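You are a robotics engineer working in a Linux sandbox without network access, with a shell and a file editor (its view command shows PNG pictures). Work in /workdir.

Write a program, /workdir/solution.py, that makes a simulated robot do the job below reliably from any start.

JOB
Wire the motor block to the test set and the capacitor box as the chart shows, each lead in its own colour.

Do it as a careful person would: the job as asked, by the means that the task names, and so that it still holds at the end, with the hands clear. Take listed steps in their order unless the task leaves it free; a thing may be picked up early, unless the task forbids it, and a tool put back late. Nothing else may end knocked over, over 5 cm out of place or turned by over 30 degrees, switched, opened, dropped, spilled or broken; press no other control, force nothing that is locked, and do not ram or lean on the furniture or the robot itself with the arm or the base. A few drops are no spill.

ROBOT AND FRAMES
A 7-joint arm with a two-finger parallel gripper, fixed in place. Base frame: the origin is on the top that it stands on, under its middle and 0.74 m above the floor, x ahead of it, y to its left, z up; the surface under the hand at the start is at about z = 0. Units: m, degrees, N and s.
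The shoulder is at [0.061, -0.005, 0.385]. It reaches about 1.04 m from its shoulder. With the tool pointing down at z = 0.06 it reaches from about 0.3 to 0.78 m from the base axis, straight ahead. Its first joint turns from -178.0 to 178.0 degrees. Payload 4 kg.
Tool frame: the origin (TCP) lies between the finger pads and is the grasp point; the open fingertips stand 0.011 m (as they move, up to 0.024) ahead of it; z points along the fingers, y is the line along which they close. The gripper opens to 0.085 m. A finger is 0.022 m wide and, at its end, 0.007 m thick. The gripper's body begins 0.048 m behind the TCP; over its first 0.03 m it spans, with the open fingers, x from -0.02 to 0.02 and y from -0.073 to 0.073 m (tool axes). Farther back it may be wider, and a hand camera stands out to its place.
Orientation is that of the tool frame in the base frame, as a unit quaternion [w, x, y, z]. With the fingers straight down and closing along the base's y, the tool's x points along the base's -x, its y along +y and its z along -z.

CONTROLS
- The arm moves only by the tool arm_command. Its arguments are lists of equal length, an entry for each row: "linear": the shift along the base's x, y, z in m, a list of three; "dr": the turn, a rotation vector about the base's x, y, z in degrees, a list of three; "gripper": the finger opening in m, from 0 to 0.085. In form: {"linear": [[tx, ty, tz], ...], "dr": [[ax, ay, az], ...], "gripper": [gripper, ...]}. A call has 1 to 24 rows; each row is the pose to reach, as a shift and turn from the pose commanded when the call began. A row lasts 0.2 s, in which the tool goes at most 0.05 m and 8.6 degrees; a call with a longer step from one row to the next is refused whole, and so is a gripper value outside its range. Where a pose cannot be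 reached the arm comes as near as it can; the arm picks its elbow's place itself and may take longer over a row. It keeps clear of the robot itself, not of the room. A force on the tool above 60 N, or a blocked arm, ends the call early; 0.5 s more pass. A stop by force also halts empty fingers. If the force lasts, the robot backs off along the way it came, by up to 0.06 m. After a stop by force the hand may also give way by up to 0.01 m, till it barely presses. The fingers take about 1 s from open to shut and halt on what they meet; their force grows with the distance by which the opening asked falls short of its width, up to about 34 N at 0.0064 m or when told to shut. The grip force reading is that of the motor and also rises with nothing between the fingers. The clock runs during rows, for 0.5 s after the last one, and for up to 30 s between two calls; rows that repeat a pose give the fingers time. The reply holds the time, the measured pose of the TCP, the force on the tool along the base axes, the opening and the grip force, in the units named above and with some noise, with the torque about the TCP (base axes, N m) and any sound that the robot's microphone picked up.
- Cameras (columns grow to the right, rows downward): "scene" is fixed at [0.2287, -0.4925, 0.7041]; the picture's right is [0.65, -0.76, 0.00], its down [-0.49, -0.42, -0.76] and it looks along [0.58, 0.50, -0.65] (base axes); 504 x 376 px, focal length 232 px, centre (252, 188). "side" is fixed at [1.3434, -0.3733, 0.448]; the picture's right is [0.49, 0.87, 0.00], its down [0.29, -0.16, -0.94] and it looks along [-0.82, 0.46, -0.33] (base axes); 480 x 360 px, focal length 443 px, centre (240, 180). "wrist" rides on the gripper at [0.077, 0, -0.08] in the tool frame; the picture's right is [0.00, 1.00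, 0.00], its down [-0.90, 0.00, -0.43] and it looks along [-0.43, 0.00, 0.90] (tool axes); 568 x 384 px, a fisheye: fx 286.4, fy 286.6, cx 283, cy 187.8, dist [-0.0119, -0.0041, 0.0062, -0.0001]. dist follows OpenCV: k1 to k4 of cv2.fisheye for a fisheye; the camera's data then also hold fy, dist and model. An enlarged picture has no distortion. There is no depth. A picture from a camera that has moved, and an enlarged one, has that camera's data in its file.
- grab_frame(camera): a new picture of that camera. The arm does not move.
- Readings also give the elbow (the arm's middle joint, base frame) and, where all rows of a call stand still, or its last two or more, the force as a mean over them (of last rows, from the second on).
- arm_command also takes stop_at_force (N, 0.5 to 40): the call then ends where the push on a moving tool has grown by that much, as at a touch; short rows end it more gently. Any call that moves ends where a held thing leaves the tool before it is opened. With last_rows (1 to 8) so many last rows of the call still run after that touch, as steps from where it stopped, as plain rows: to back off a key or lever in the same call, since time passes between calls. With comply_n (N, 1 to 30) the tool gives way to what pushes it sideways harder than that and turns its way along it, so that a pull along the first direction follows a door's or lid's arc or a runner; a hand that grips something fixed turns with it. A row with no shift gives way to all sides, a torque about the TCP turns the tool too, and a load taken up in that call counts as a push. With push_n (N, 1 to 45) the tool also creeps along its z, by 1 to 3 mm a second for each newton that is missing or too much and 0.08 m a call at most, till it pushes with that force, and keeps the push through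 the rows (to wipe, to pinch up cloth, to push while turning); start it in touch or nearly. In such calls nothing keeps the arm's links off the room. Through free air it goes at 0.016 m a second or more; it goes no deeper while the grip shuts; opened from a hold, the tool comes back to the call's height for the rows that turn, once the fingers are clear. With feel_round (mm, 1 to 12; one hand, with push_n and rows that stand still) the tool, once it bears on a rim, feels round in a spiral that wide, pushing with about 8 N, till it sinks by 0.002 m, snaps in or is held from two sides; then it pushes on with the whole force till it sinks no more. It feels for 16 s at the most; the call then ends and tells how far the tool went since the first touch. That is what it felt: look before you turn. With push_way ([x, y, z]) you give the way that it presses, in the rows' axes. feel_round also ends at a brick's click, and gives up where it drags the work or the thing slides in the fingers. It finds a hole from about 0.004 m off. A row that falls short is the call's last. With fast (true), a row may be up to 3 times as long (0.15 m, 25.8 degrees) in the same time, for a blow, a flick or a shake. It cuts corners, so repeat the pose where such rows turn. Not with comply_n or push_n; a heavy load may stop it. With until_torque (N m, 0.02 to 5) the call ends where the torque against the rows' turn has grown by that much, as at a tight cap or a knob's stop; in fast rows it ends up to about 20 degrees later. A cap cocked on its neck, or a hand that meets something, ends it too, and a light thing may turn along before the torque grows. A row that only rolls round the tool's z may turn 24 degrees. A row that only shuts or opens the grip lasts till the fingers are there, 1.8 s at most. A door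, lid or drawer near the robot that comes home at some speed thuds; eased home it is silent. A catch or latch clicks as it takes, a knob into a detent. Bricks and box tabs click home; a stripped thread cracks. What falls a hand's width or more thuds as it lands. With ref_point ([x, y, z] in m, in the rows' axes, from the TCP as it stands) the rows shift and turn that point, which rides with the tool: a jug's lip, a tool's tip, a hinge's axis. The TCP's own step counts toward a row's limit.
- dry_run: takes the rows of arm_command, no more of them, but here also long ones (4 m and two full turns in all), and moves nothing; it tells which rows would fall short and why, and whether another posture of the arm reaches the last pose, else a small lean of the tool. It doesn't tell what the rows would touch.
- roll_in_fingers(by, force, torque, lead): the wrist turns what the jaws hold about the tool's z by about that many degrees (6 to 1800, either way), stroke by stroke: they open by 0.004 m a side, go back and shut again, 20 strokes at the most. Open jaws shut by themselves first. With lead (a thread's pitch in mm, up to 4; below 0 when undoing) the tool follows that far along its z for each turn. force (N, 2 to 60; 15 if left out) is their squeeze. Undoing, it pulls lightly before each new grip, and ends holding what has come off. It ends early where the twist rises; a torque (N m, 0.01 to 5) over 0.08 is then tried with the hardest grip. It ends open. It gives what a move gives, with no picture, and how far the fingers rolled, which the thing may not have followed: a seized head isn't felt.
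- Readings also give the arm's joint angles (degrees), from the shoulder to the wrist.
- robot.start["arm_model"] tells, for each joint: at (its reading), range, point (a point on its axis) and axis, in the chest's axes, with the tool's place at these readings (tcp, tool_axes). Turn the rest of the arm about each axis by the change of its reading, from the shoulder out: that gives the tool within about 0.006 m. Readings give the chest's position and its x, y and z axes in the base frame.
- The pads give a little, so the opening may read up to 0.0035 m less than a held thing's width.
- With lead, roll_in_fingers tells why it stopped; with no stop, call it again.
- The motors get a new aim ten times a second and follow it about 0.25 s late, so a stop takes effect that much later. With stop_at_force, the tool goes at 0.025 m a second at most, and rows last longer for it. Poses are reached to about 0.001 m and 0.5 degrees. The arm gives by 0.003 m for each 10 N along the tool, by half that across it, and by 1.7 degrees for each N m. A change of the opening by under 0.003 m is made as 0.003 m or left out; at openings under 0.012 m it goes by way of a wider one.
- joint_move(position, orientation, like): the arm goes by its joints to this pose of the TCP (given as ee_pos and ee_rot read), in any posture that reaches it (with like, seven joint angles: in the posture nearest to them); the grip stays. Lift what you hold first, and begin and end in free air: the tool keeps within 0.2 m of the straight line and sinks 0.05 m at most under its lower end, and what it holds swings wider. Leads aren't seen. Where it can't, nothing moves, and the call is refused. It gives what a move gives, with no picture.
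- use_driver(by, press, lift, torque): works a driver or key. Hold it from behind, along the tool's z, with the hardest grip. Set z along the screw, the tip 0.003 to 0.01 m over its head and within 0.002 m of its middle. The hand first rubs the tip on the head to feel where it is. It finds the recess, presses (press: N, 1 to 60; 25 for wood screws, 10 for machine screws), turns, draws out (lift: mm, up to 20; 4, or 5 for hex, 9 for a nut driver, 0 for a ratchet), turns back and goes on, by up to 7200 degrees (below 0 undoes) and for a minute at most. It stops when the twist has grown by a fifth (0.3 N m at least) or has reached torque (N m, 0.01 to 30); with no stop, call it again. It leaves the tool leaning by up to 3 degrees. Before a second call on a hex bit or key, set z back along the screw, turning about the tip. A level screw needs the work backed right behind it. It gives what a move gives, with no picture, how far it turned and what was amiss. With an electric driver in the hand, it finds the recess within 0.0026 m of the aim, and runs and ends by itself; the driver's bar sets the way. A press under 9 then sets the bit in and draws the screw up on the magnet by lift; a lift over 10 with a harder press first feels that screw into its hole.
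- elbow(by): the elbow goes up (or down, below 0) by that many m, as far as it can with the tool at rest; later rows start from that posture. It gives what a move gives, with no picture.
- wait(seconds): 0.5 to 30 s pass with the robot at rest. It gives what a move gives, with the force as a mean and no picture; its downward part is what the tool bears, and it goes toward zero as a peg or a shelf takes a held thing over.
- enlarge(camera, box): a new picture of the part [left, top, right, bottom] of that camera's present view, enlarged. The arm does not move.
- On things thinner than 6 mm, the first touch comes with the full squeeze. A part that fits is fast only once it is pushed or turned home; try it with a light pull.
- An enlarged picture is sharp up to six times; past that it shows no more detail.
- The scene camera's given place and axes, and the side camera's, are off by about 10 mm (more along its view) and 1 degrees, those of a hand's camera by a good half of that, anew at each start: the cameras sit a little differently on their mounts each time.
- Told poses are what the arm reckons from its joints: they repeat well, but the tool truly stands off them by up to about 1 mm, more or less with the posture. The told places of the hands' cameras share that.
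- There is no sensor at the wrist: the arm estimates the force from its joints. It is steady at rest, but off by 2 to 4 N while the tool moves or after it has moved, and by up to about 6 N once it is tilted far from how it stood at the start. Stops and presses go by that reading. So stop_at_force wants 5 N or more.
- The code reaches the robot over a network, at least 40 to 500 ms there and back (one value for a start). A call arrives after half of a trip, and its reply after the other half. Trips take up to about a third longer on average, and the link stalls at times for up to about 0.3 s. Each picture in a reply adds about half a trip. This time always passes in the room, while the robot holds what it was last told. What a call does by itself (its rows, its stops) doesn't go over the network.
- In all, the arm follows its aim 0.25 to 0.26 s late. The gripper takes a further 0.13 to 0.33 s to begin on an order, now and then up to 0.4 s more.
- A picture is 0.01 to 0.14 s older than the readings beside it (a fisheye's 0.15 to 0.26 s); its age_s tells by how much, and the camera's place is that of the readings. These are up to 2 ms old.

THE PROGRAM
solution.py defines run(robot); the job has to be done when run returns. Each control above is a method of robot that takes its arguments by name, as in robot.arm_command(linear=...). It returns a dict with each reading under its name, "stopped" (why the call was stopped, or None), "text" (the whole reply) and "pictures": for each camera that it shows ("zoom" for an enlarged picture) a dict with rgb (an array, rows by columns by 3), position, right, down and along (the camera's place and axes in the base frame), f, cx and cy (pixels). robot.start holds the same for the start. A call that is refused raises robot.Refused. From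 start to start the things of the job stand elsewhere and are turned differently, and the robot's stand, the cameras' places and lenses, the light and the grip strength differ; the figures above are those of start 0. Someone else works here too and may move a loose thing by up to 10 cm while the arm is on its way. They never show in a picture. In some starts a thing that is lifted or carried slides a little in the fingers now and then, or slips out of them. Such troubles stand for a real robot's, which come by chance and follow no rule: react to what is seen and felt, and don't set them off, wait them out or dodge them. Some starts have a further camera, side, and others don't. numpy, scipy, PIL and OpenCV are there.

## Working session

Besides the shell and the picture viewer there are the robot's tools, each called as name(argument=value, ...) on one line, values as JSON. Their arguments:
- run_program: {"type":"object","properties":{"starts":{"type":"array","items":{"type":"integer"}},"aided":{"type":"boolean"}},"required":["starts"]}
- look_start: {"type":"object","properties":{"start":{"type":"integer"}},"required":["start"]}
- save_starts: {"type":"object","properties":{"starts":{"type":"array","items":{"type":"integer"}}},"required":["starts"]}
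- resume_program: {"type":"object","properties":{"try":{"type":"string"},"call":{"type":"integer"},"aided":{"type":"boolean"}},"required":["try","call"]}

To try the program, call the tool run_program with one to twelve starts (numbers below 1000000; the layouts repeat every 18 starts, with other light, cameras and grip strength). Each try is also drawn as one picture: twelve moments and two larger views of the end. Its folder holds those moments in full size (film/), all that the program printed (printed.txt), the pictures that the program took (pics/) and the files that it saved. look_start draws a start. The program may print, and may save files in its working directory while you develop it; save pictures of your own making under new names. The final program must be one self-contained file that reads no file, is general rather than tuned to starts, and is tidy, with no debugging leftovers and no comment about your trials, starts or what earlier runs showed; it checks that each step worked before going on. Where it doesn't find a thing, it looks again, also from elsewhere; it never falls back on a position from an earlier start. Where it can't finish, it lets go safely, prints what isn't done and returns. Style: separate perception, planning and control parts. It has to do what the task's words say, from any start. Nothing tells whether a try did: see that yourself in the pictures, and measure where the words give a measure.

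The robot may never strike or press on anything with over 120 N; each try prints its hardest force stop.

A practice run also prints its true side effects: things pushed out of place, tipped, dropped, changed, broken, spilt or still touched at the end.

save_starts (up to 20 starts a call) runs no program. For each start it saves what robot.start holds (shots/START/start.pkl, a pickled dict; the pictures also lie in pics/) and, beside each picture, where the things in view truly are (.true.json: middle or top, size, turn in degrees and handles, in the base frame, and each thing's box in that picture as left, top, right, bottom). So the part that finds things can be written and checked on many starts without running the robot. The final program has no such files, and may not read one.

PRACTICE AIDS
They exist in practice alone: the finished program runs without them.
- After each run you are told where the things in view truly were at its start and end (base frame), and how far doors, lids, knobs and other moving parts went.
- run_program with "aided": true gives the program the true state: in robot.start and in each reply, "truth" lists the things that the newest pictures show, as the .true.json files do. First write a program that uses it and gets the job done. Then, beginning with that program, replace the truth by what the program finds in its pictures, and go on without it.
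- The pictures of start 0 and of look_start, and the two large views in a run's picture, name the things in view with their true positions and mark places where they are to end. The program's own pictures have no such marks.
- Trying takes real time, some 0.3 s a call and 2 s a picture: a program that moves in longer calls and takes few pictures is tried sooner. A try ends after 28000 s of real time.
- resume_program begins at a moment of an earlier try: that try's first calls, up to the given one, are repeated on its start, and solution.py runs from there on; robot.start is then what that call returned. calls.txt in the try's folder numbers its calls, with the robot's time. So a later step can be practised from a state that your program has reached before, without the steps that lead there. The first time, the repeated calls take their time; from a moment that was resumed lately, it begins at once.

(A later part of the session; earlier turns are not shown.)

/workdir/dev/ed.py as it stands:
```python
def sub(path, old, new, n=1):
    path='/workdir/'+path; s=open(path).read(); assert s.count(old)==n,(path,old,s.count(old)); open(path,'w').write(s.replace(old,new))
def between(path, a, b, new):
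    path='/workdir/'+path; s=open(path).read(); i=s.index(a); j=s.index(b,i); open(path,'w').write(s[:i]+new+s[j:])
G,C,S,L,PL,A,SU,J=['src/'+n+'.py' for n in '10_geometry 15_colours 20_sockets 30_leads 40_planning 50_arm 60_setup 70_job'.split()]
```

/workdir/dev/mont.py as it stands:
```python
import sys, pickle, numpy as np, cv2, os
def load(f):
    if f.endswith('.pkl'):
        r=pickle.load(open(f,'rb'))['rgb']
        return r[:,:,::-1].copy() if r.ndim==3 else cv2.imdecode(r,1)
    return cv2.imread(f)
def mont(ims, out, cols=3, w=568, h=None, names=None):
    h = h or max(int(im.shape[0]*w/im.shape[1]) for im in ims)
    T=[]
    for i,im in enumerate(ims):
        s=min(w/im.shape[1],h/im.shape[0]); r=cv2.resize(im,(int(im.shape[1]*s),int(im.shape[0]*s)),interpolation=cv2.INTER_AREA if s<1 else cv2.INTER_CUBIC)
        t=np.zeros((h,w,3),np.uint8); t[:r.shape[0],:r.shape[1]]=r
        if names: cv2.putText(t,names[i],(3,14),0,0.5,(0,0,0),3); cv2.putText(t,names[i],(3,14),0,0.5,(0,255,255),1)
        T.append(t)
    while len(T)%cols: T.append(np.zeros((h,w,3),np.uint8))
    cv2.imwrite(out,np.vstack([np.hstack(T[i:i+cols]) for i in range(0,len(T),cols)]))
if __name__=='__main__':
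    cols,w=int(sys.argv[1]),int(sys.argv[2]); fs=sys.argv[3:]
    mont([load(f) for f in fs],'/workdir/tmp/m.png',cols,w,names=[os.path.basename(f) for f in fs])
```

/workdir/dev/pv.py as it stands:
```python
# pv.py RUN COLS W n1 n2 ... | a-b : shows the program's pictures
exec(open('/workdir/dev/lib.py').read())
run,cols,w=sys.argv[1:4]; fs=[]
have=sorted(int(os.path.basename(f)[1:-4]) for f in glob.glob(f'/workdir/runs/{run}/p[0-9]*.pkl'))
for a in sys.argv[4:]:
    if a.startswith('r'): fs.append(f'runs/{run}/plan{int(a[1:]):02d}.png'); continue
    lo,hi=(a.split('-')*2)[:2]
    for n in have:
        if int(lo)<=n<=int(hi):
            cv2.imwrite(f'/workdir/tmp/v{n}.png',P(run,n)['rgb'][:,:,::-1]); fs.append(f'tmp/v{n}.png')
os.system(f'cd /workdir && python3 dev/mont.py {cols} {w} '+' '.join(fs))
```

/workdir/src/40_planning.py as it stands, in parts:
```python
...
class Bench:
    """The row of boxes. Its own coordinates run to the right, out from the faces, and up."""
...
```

View /workdir/tmp/m.png

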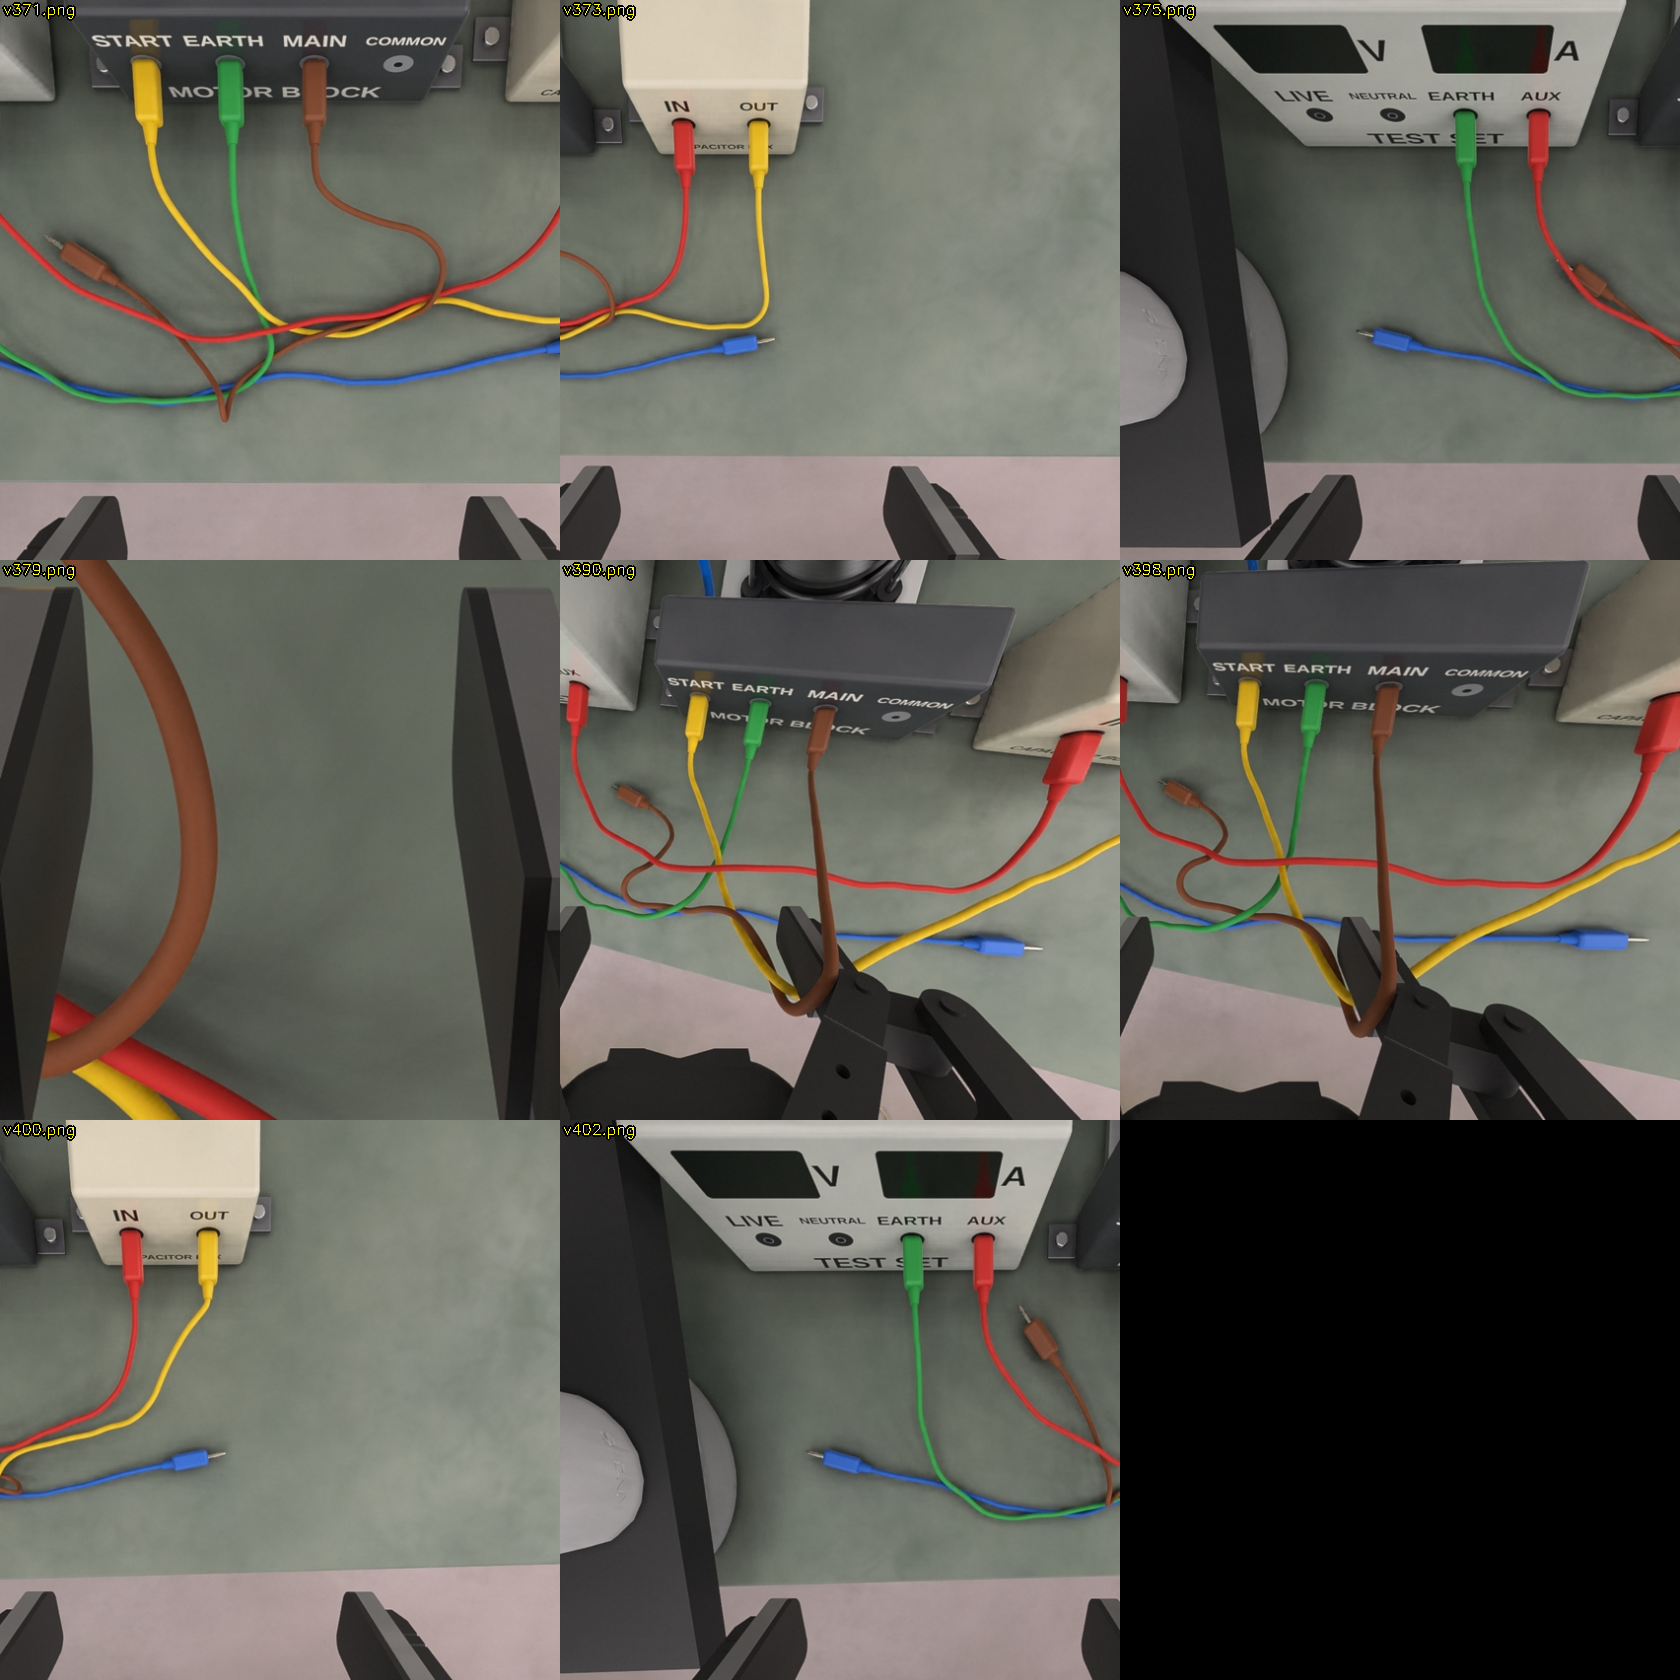

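```bash
cd /workdir
cat > dev/lg.sh <<'EOF'
#!/bin/sh
# lg.sh RUN from to : condensed log between rounds
grep -v "^  \[" /workdir/runs/$1/log.txt | grep -E "^(ROUND|serve|pinch|NO DRAG|SETBACK|  lay|  blocked|FELT|SNAG|Trace)" | awk -v a=${2:-0} -v b=${3:-999} '/^ROUND/{r=$2; if(r>=a&&r<=b) printf "\nR%s c%s:", $2,$4; next} r>=a&&r<=b{printf " | %s",$0}' | sed -E 's/ +/ /g; s/ 0\.00[67]\]/]/g; s/ 0\.0[23][0-9]? ?\]/]/g; s/([0-9]{2})\.[0-9]+/\1/g; s/blocked, hemmed/bh/g; s/False/F/g; s/True/T/g; s/serve //g; s/lay: expect/exp/g'; echo
EOF
sh dev/lg.sh 011_start2 0 16; python3 dev/mont.py 3 640 runs/011_start2/plan0*.png runs/011_start2/plan1[0-7].png
```

```text
R0 c35: | green 2 T [-0.175] 92 | exp [-0.195 0.107] 83 | pinch [-0.078] run 0.098 yaw 38 way 83 52 to [-0.088 0.125] 60
R1 c51: | brown 6 T [0.229] -84 | NO DRAG | green 5 T [0.312] -94 | pinch [0.107 0.044] run 0.209 yaw -52 way -74 30 to [0.015 0.109] -42 | SETBACK the cable does not lie free
R2 c63: | blue 1 T [-0.397 0.042] 86 | exp [-0.377 0.133] 91 | pinch [-0.336 0.046] run 0.061 yaw 88 way 88 15 to [-0.321 0.13] 80
R3 c79: | brown 6 T [0.228] -82 | NO DRAG | green 5 T [0.31] -98 | pinch [0.047 0.069] run 0.273 yaw -6.912 way -51 30 to [-0.04 0.139] -6.912
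R4 c95: | brown 6 T [0.22 0.04] -90 | pinch [0.054] run 0.171 yaw 52 way -105 42 to [-0.016 0.116] 82
R5 c111: | brown 0 T [-0.296 0.113] 115 | pinch [-0.04] run 0.309 yaw 21 way 21 30 to [0.001 0.138] 21
R6 c127: | yellow 9 T [0.343 0.118] -85 | bh F F
R7 c153: | yellow 4 T [-0.168 0.145] 91 | bh F T
R8 c179: | green 2 T [-0.092 0.07] 66 | NO DRAG | blue 7 T [0.143 0.105] -99 | bh F T
R9 c205: | green 5 T [0.04 0.006] 77 | NO DRAG | blue 1 T [-0.323 0.087] 90 | bh F F
R10 c232: | green 5 T [0.04 0.006] 76 | pinch [0.155 0.097] run 0.204 yaw 23 way 23 30 to [0.231 0.179] 33 | SETBACK the fingers missed the cable
R11 c249: | brown 6 T [0.136 0.014] -14 | pinch [0.103 0.145] run 0.162 yaw -30 way -30 30 to [-0.003 0.183] -50 | SETBACK the cable does not lie free
R12 c261: | green 5 T [0.039 0.006] 76 | NO DRAG | brown 0 T [-0.273 0.102] 101 | exp [-0.274 0.113] 84 | pinch [-0.211 0.089] run 0.063 yaw 100 way 100 42 to [-0.204 0.12] 80 | SETBACK the cable does not lie free
R13 c273: | green 5 T [0.039 0.006] 76 | pinch [0.162 0.116] run 0.224 yaw 14 way 14 30 to [0.252 0.182] 34
R14 c289: | brown 6 T [0.14 0.015] -19 | pinch [0.121 0.147] run 0.164 yaw -7.981 way -7.981 30 to [0.018 0.189] -37
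R15 c305: | red 3 T [-0.187 0.195] 89 | bh F F
R16 c331: | red 8 T [0.321 0.204] -93 | bh F F
```

View /workdir/tmp/m.png

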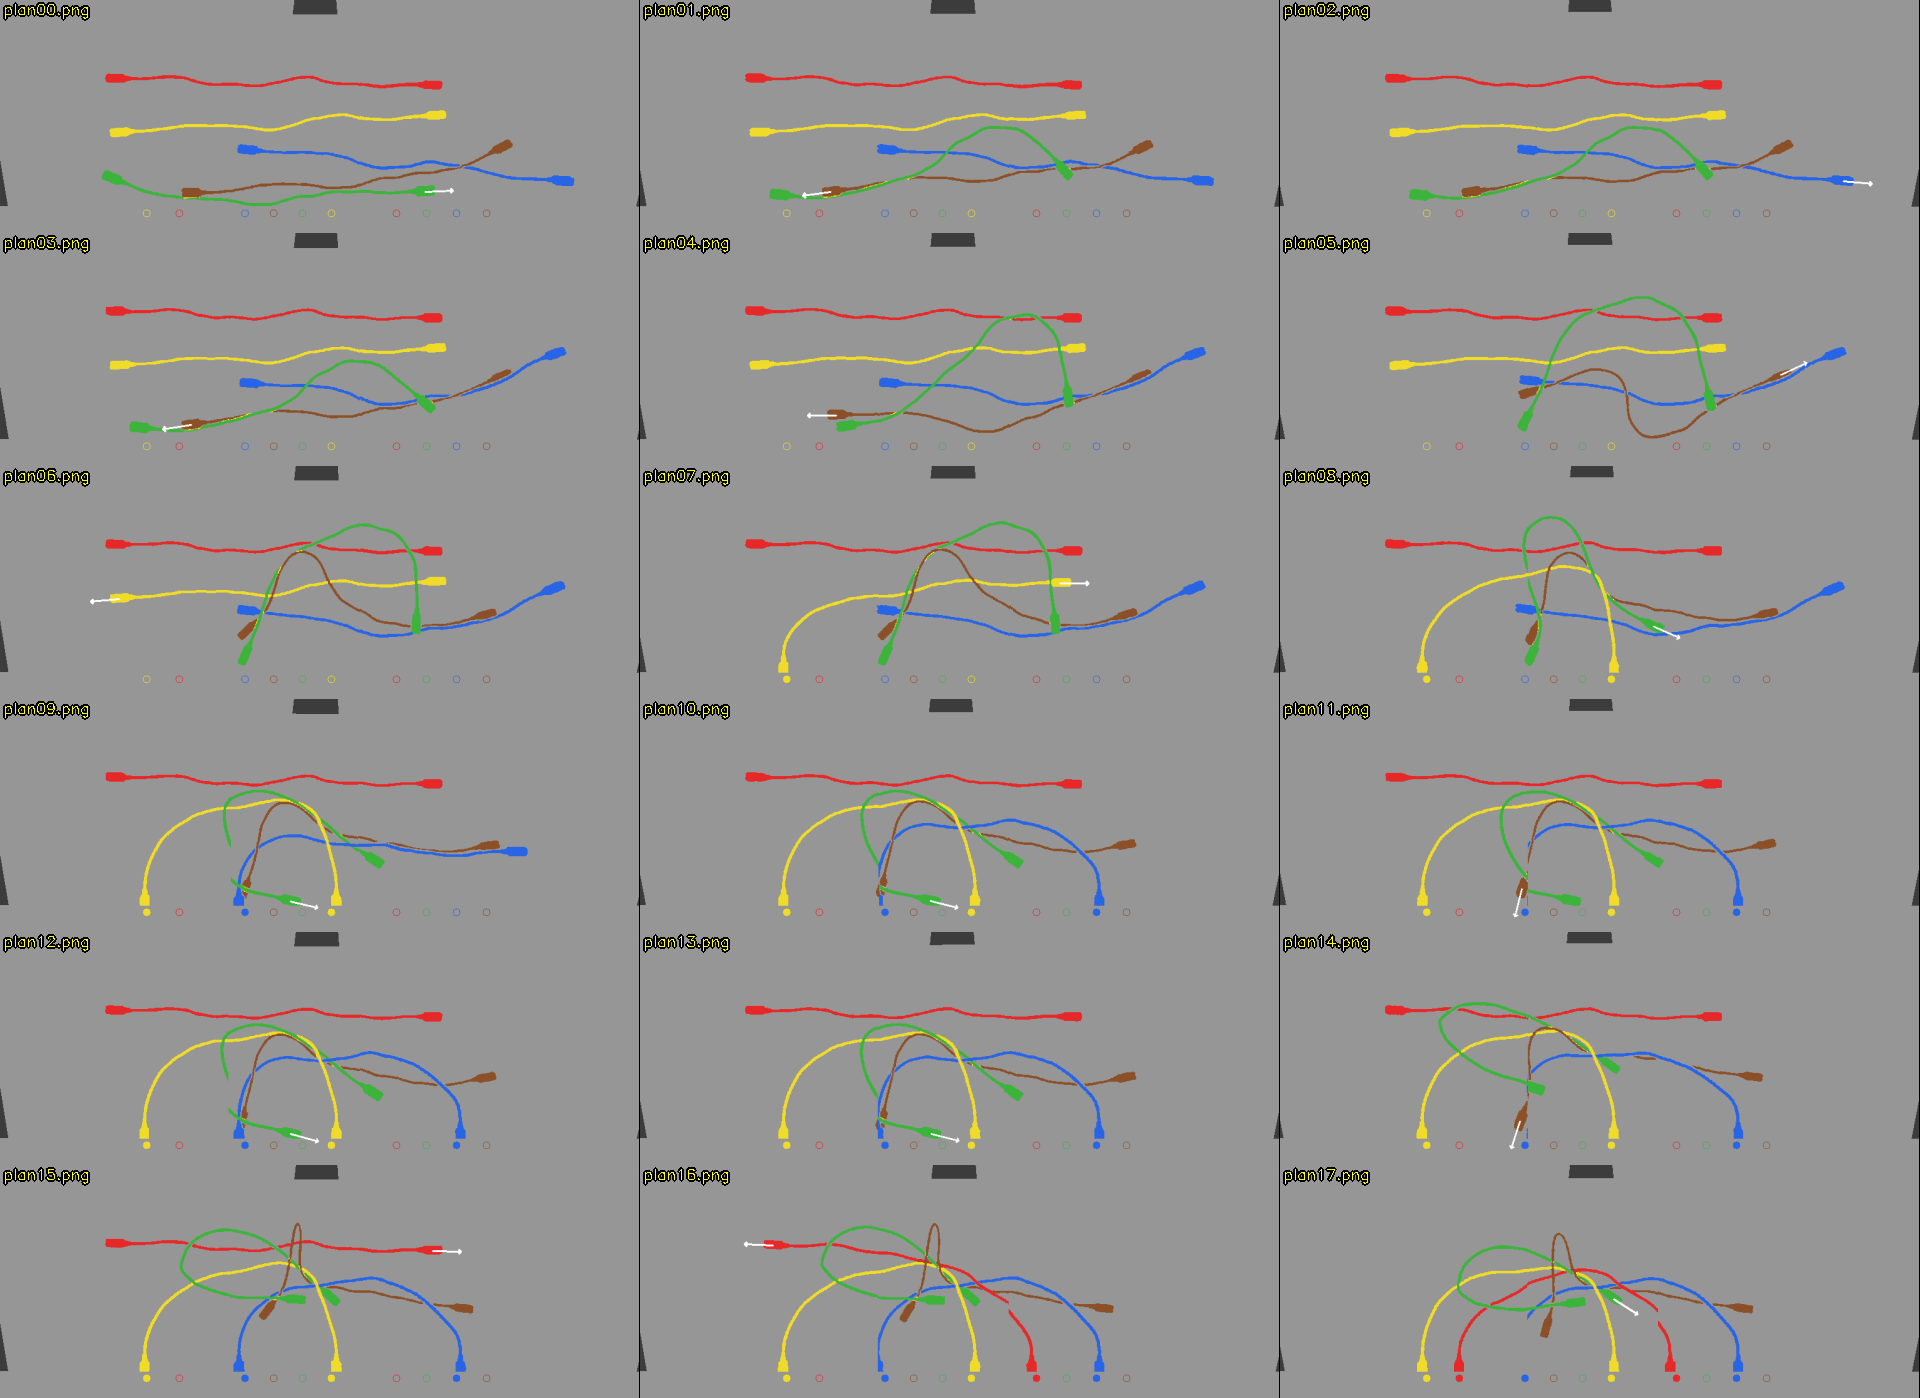

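```bash
cd /workdir
sh dev/lg.sh 011_start15 11 22; python3 dev/mont.py 3 520 runs/011_start15/plan1[0-9].png runs/011_start15/plan2[0-4].png
```

```text
R11 c244: | blue 1 T [-0.151 0.112] 147 | NO DRAG | green 2 T [-0.28 0.076] 92 | bh F F | exp [-0.24 0.16] 84 | pinch [-0.213 0.072] run 0.068 yaw 94 way 94 15 to [-0.177 0.164] 60 | SETBACK the lead did not come along
R12 c267: | brown 6 T [0.264 0.1] -89 | bh F F
R13 c292: | brown 0 T [-0.289 0.124] 84 | exp [-0.288 0.085] 80 | pinch [-0.228 0.13] run 0.062 yaw 86 way 86 30 to [-0.225 0.096] 80
R14 c309: | brown 0 T [-0.289 0.082] 76 | exp [-0.27 0.114] 85 | pinch [-0.228 0.095] run 0.063 yaw 80 way 80 30 to [-0.205 0.119] 80
R15 c326: | brown 0 T [-0.269 0.104] 71 | pinch [-0.113 0.163] run 0.169 yaw 76 way 76 30 to [-0.004 0.19] 76
R16 c343: | brown 0 T [-0.175 0.127] 81 | exp [-0.209 0.049] 63 | pinch [-0.1 0.145] run 0.077 yaw 65 way 65 30 to [-0.138 0.085] 60
R17 c360: | brown 0 T [-0.208 0.049] 65 | exp [-0.249 0.059] 65 | pinch [-0.155 0.075] run 0.059 yaw 57 way 57 30 to [-0.193 0.085] 60
R18 c377: | brown 0 T [-0.241 0.057] 70 | exp [-0.26 0.072] 67 | pinch [-0.183 0.077] run 0.061 yaw 65 way 65 30 to [-0.201 0.097] 60
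R19 c394: | blue 1 T [-0.148 0.137] 27 | exp [-0.181 0.164] 88 | pinch [-0.117 0.193] run 0.064 yaw 45 way 45 30 to [-0.114 0.167] 80
R20 c411: | green 5 T [0.24 0.169] -94 | bh F T | SETBACK the lead did not come along
R21 c432: | brown 0 T [-0.249 0.069] 73 | pinch [-0.113 0.132] run 0.151 yaw 50 way 50 30 to [-0.008 0.169] 60
R22 c449: | red 8 T [0.487 0.161] -85 | bh F F
```

View /workdir/tmp/m.png

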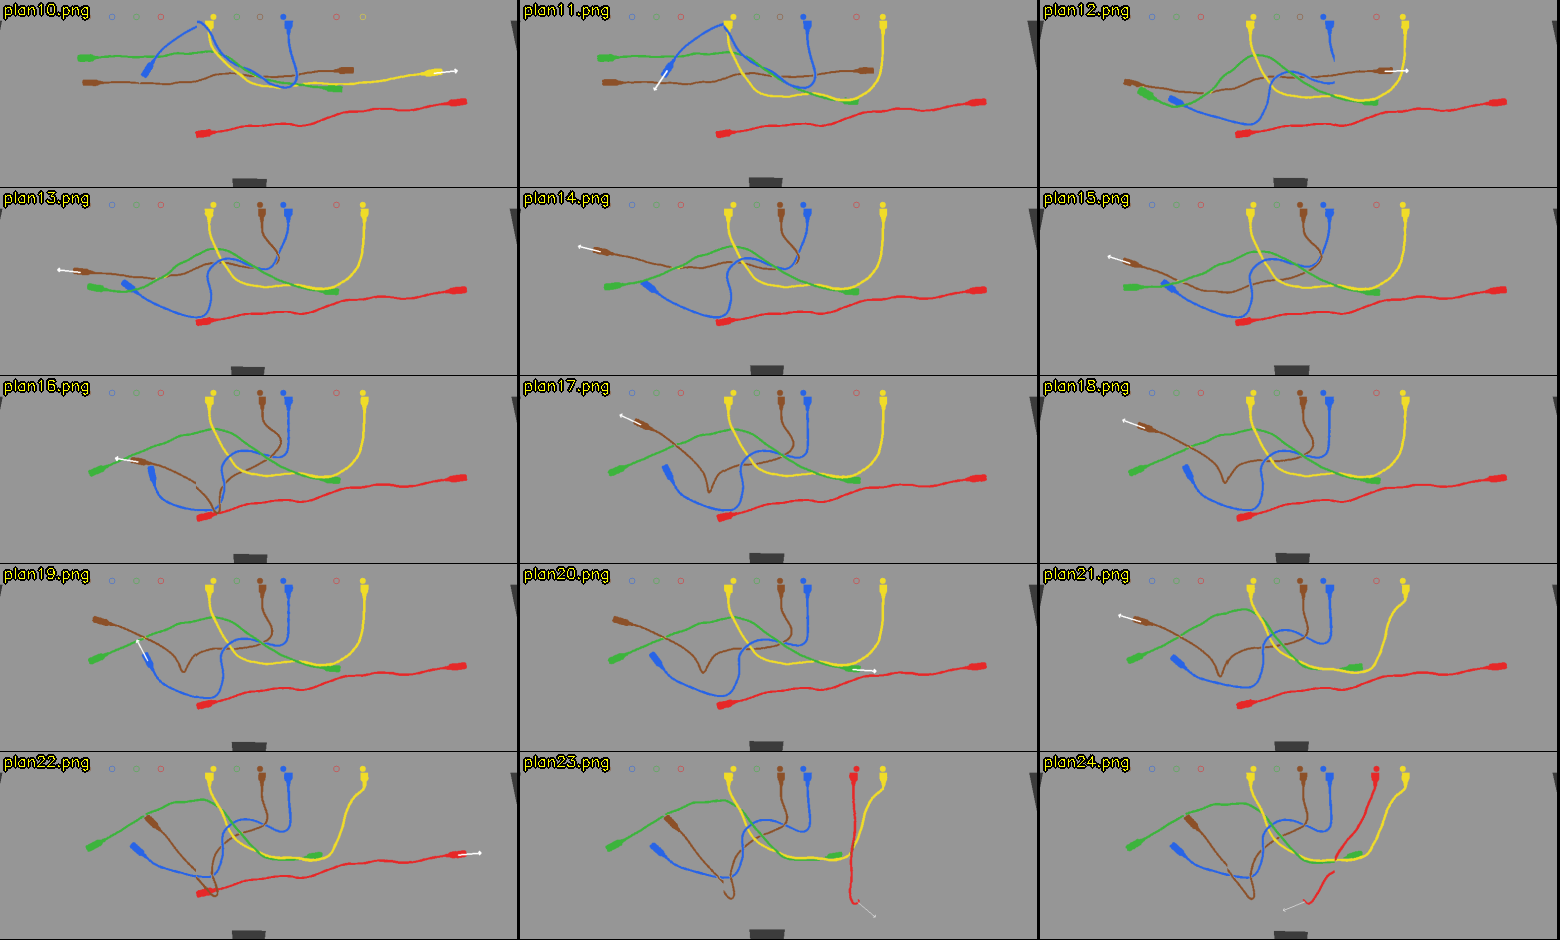

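```bash
cd /workdir && for s in 0 2 7 15; do grep -B7 -A4 "did not come" runs/011_start$s/log.txt | grep -E "arm_c|SETB|pinch|inspect" | sed -E 's/q=\[[^]]*\]//; s/the force on the tool changed.*//; s/arm_c //' | grep -B2 -A1 SETB | cut -c1-130 | grep -v SETB; echo; done
python3 - <<'EOF'
import re,glob,numpy as np
P=[];E=[]
for f in glob.glob('/workdir/runs/011_*/log.txt'):
    for l in open(f):
        if l.startswith('pressed off'):
            v=[float(x) for x in re.findall(r'-?\d+\.?\d*',l)]; P.append(v[:4]+[l.strip().endswith('True')])
        if l.startswith('enter off'): E.append([float(x) for x in re.findall(r'-?\d+\.?\d*',l)])
P=np.array(P);E=np.array(E);np.set_printoptions(precision=1,suppress=True)
print(len(P),P[:,4].sum(),np.percentile(P[P[:,4]>0],[0,5,50,95,100],axis=0),P[P[:,4]==0]); print(np.percentile(E,[0,5,50,95,100],axis=0))
EOF
```

```text
  [296] t=570.3 p=[0.5394, 0.0556, 0.0265] F=[-0.73, -1.43, 4.97] g=0.002  
  [297] t=575.0 p=[0.5074, 0.0593, 0.073] F=[0.4, 2.1, -2.8] g=0.002  stopped in row 6: 
  [298] t=576.0 p=[0.5074, 0.0593, 0.0732] F=[0.33, 2.24, -2.87] g=0.002  
--
  [314] t=603.8 p=[0.5214, 0.06, 0.0264] F=[-1.99, -1.5, 6.09] g=0.0023  
  [315] t=607.8 p=[0.5058, 0.0644, 0.0745] F=[2.8, 3.5, -4.1] g=0.0023  stopped in row 5: 
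  [316] t=608.8 p=[0.5057, 0.064, 0.075] F=[2.66, 4.91, -4.0] g=0.0023  

  [456] t=1040.3 p=[0.4128, 0.09, 0.0264] F=[-0.57, -3.65, 1.69] g=0.0026  
  [457] t=1043.3 p=[0.4067, 0.0753, 0.0652] F=[2.0, -4.5, -4.5] g=0.0023  stopped in row 4: 
  [458] t=1044.6 p=[0.4066, 0.0753, 0.0654] F=[2.01, -4.58, -4.54] g=0.0023  

  [155] t=290.2 p=[0.279, 0.0613, 0.0266] F=[-0.48, 0.73, 0.66] g=0.0028  
  [156] t=299.3 p=[0.1809, 0.0084, 0.0356] F=[-0.9, 1.6, 4.6] g=0.0028  stopped in row 13: 
  [157] t=300.3 p=[0.1808, 0.0084, 0.0355] F=[-1.21, 1.62, 3.98] g=0.0028  

  [256] t=533.9 p=[0.2156, 0.078, 0.0263] F=[-1.21, 2.14, 0.8] g=0.0032  
  [257] t=542.4 p=[0.2556, -0.0149, 0.039] F=[-1.3, 1.9, 3.7] g=0.0032  stopped in row 15: 
  [258] t=543.6 p=[0.2556, -0.0148, 0.0391] F=[-1.44, 1.75, 3.29] g=0.0032  
--
  [420] t=875.2 p=[0.641, -0.0158, 0.0293] F=[-1.99, -0.52, 3.32] g=0.0131  
  [421] t=886.9 p=[0.479, 0.0825, 0.1044] F=[2.8, 1.3, 1.1] g=0.0131  stopped in row 23: 
  [422] t=888.0 p=[0.4788, 0.0824, 0.1045] F=[2.61, 1.23, 0.98] g=0.0131  
--
  [480] t=1025.1 p=[0.6547, -0.072, 0.0261] F=[-2.22, 1.3, 3.65] g=0.0029  
  [481] t=1033.8 p=[0.5322, -0.0162, 0.0771] F=[2.7, 3.8, 0.1] g=0.0029  stopped in row 21: 
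  [482] t=1035.0 p=[0.5321, -0.0162, 0.0771] F=[2.69, 3.72, 0.2] g=0.0029  

102 97.0 [[-1.9 -6.5 -1.   9.4  1. ]
 [-0.5 -0.9 -0.1 10.6  1. ]
 [ 0.  -0.2  0.6 15.9  1. ]
 [ 0.6  0.8  1.3 26.7  1. ]
 [ 1.1  1.4  2.  33.5  1. ]] [[ 0.2 -5.1  1.5 42.5  0. ]
 [ 0.6 -1.5  1.3 48.9  0. ]
 [-0.3 -4.5 -0.1 30.8  0. ]
 [-0.6 -4.7  0.1 26.8  0. ]
 [-1.2 -4.9  0.5 28.5  0. ]]
[[ -0.6   7.3  -1.5  -6.5 -10.2  -4.4]
 [ -0.4   8.2  -0.5  -4.4  -8.   -2.4]
 [ -0.   10.    0.2  -1.6   3.6   0.7]
 [  0.4  11.1   0.7   1.3   7.8   2.8]
 [  0.5  15.1   0.9   3.4  11.5   4.2]]
```

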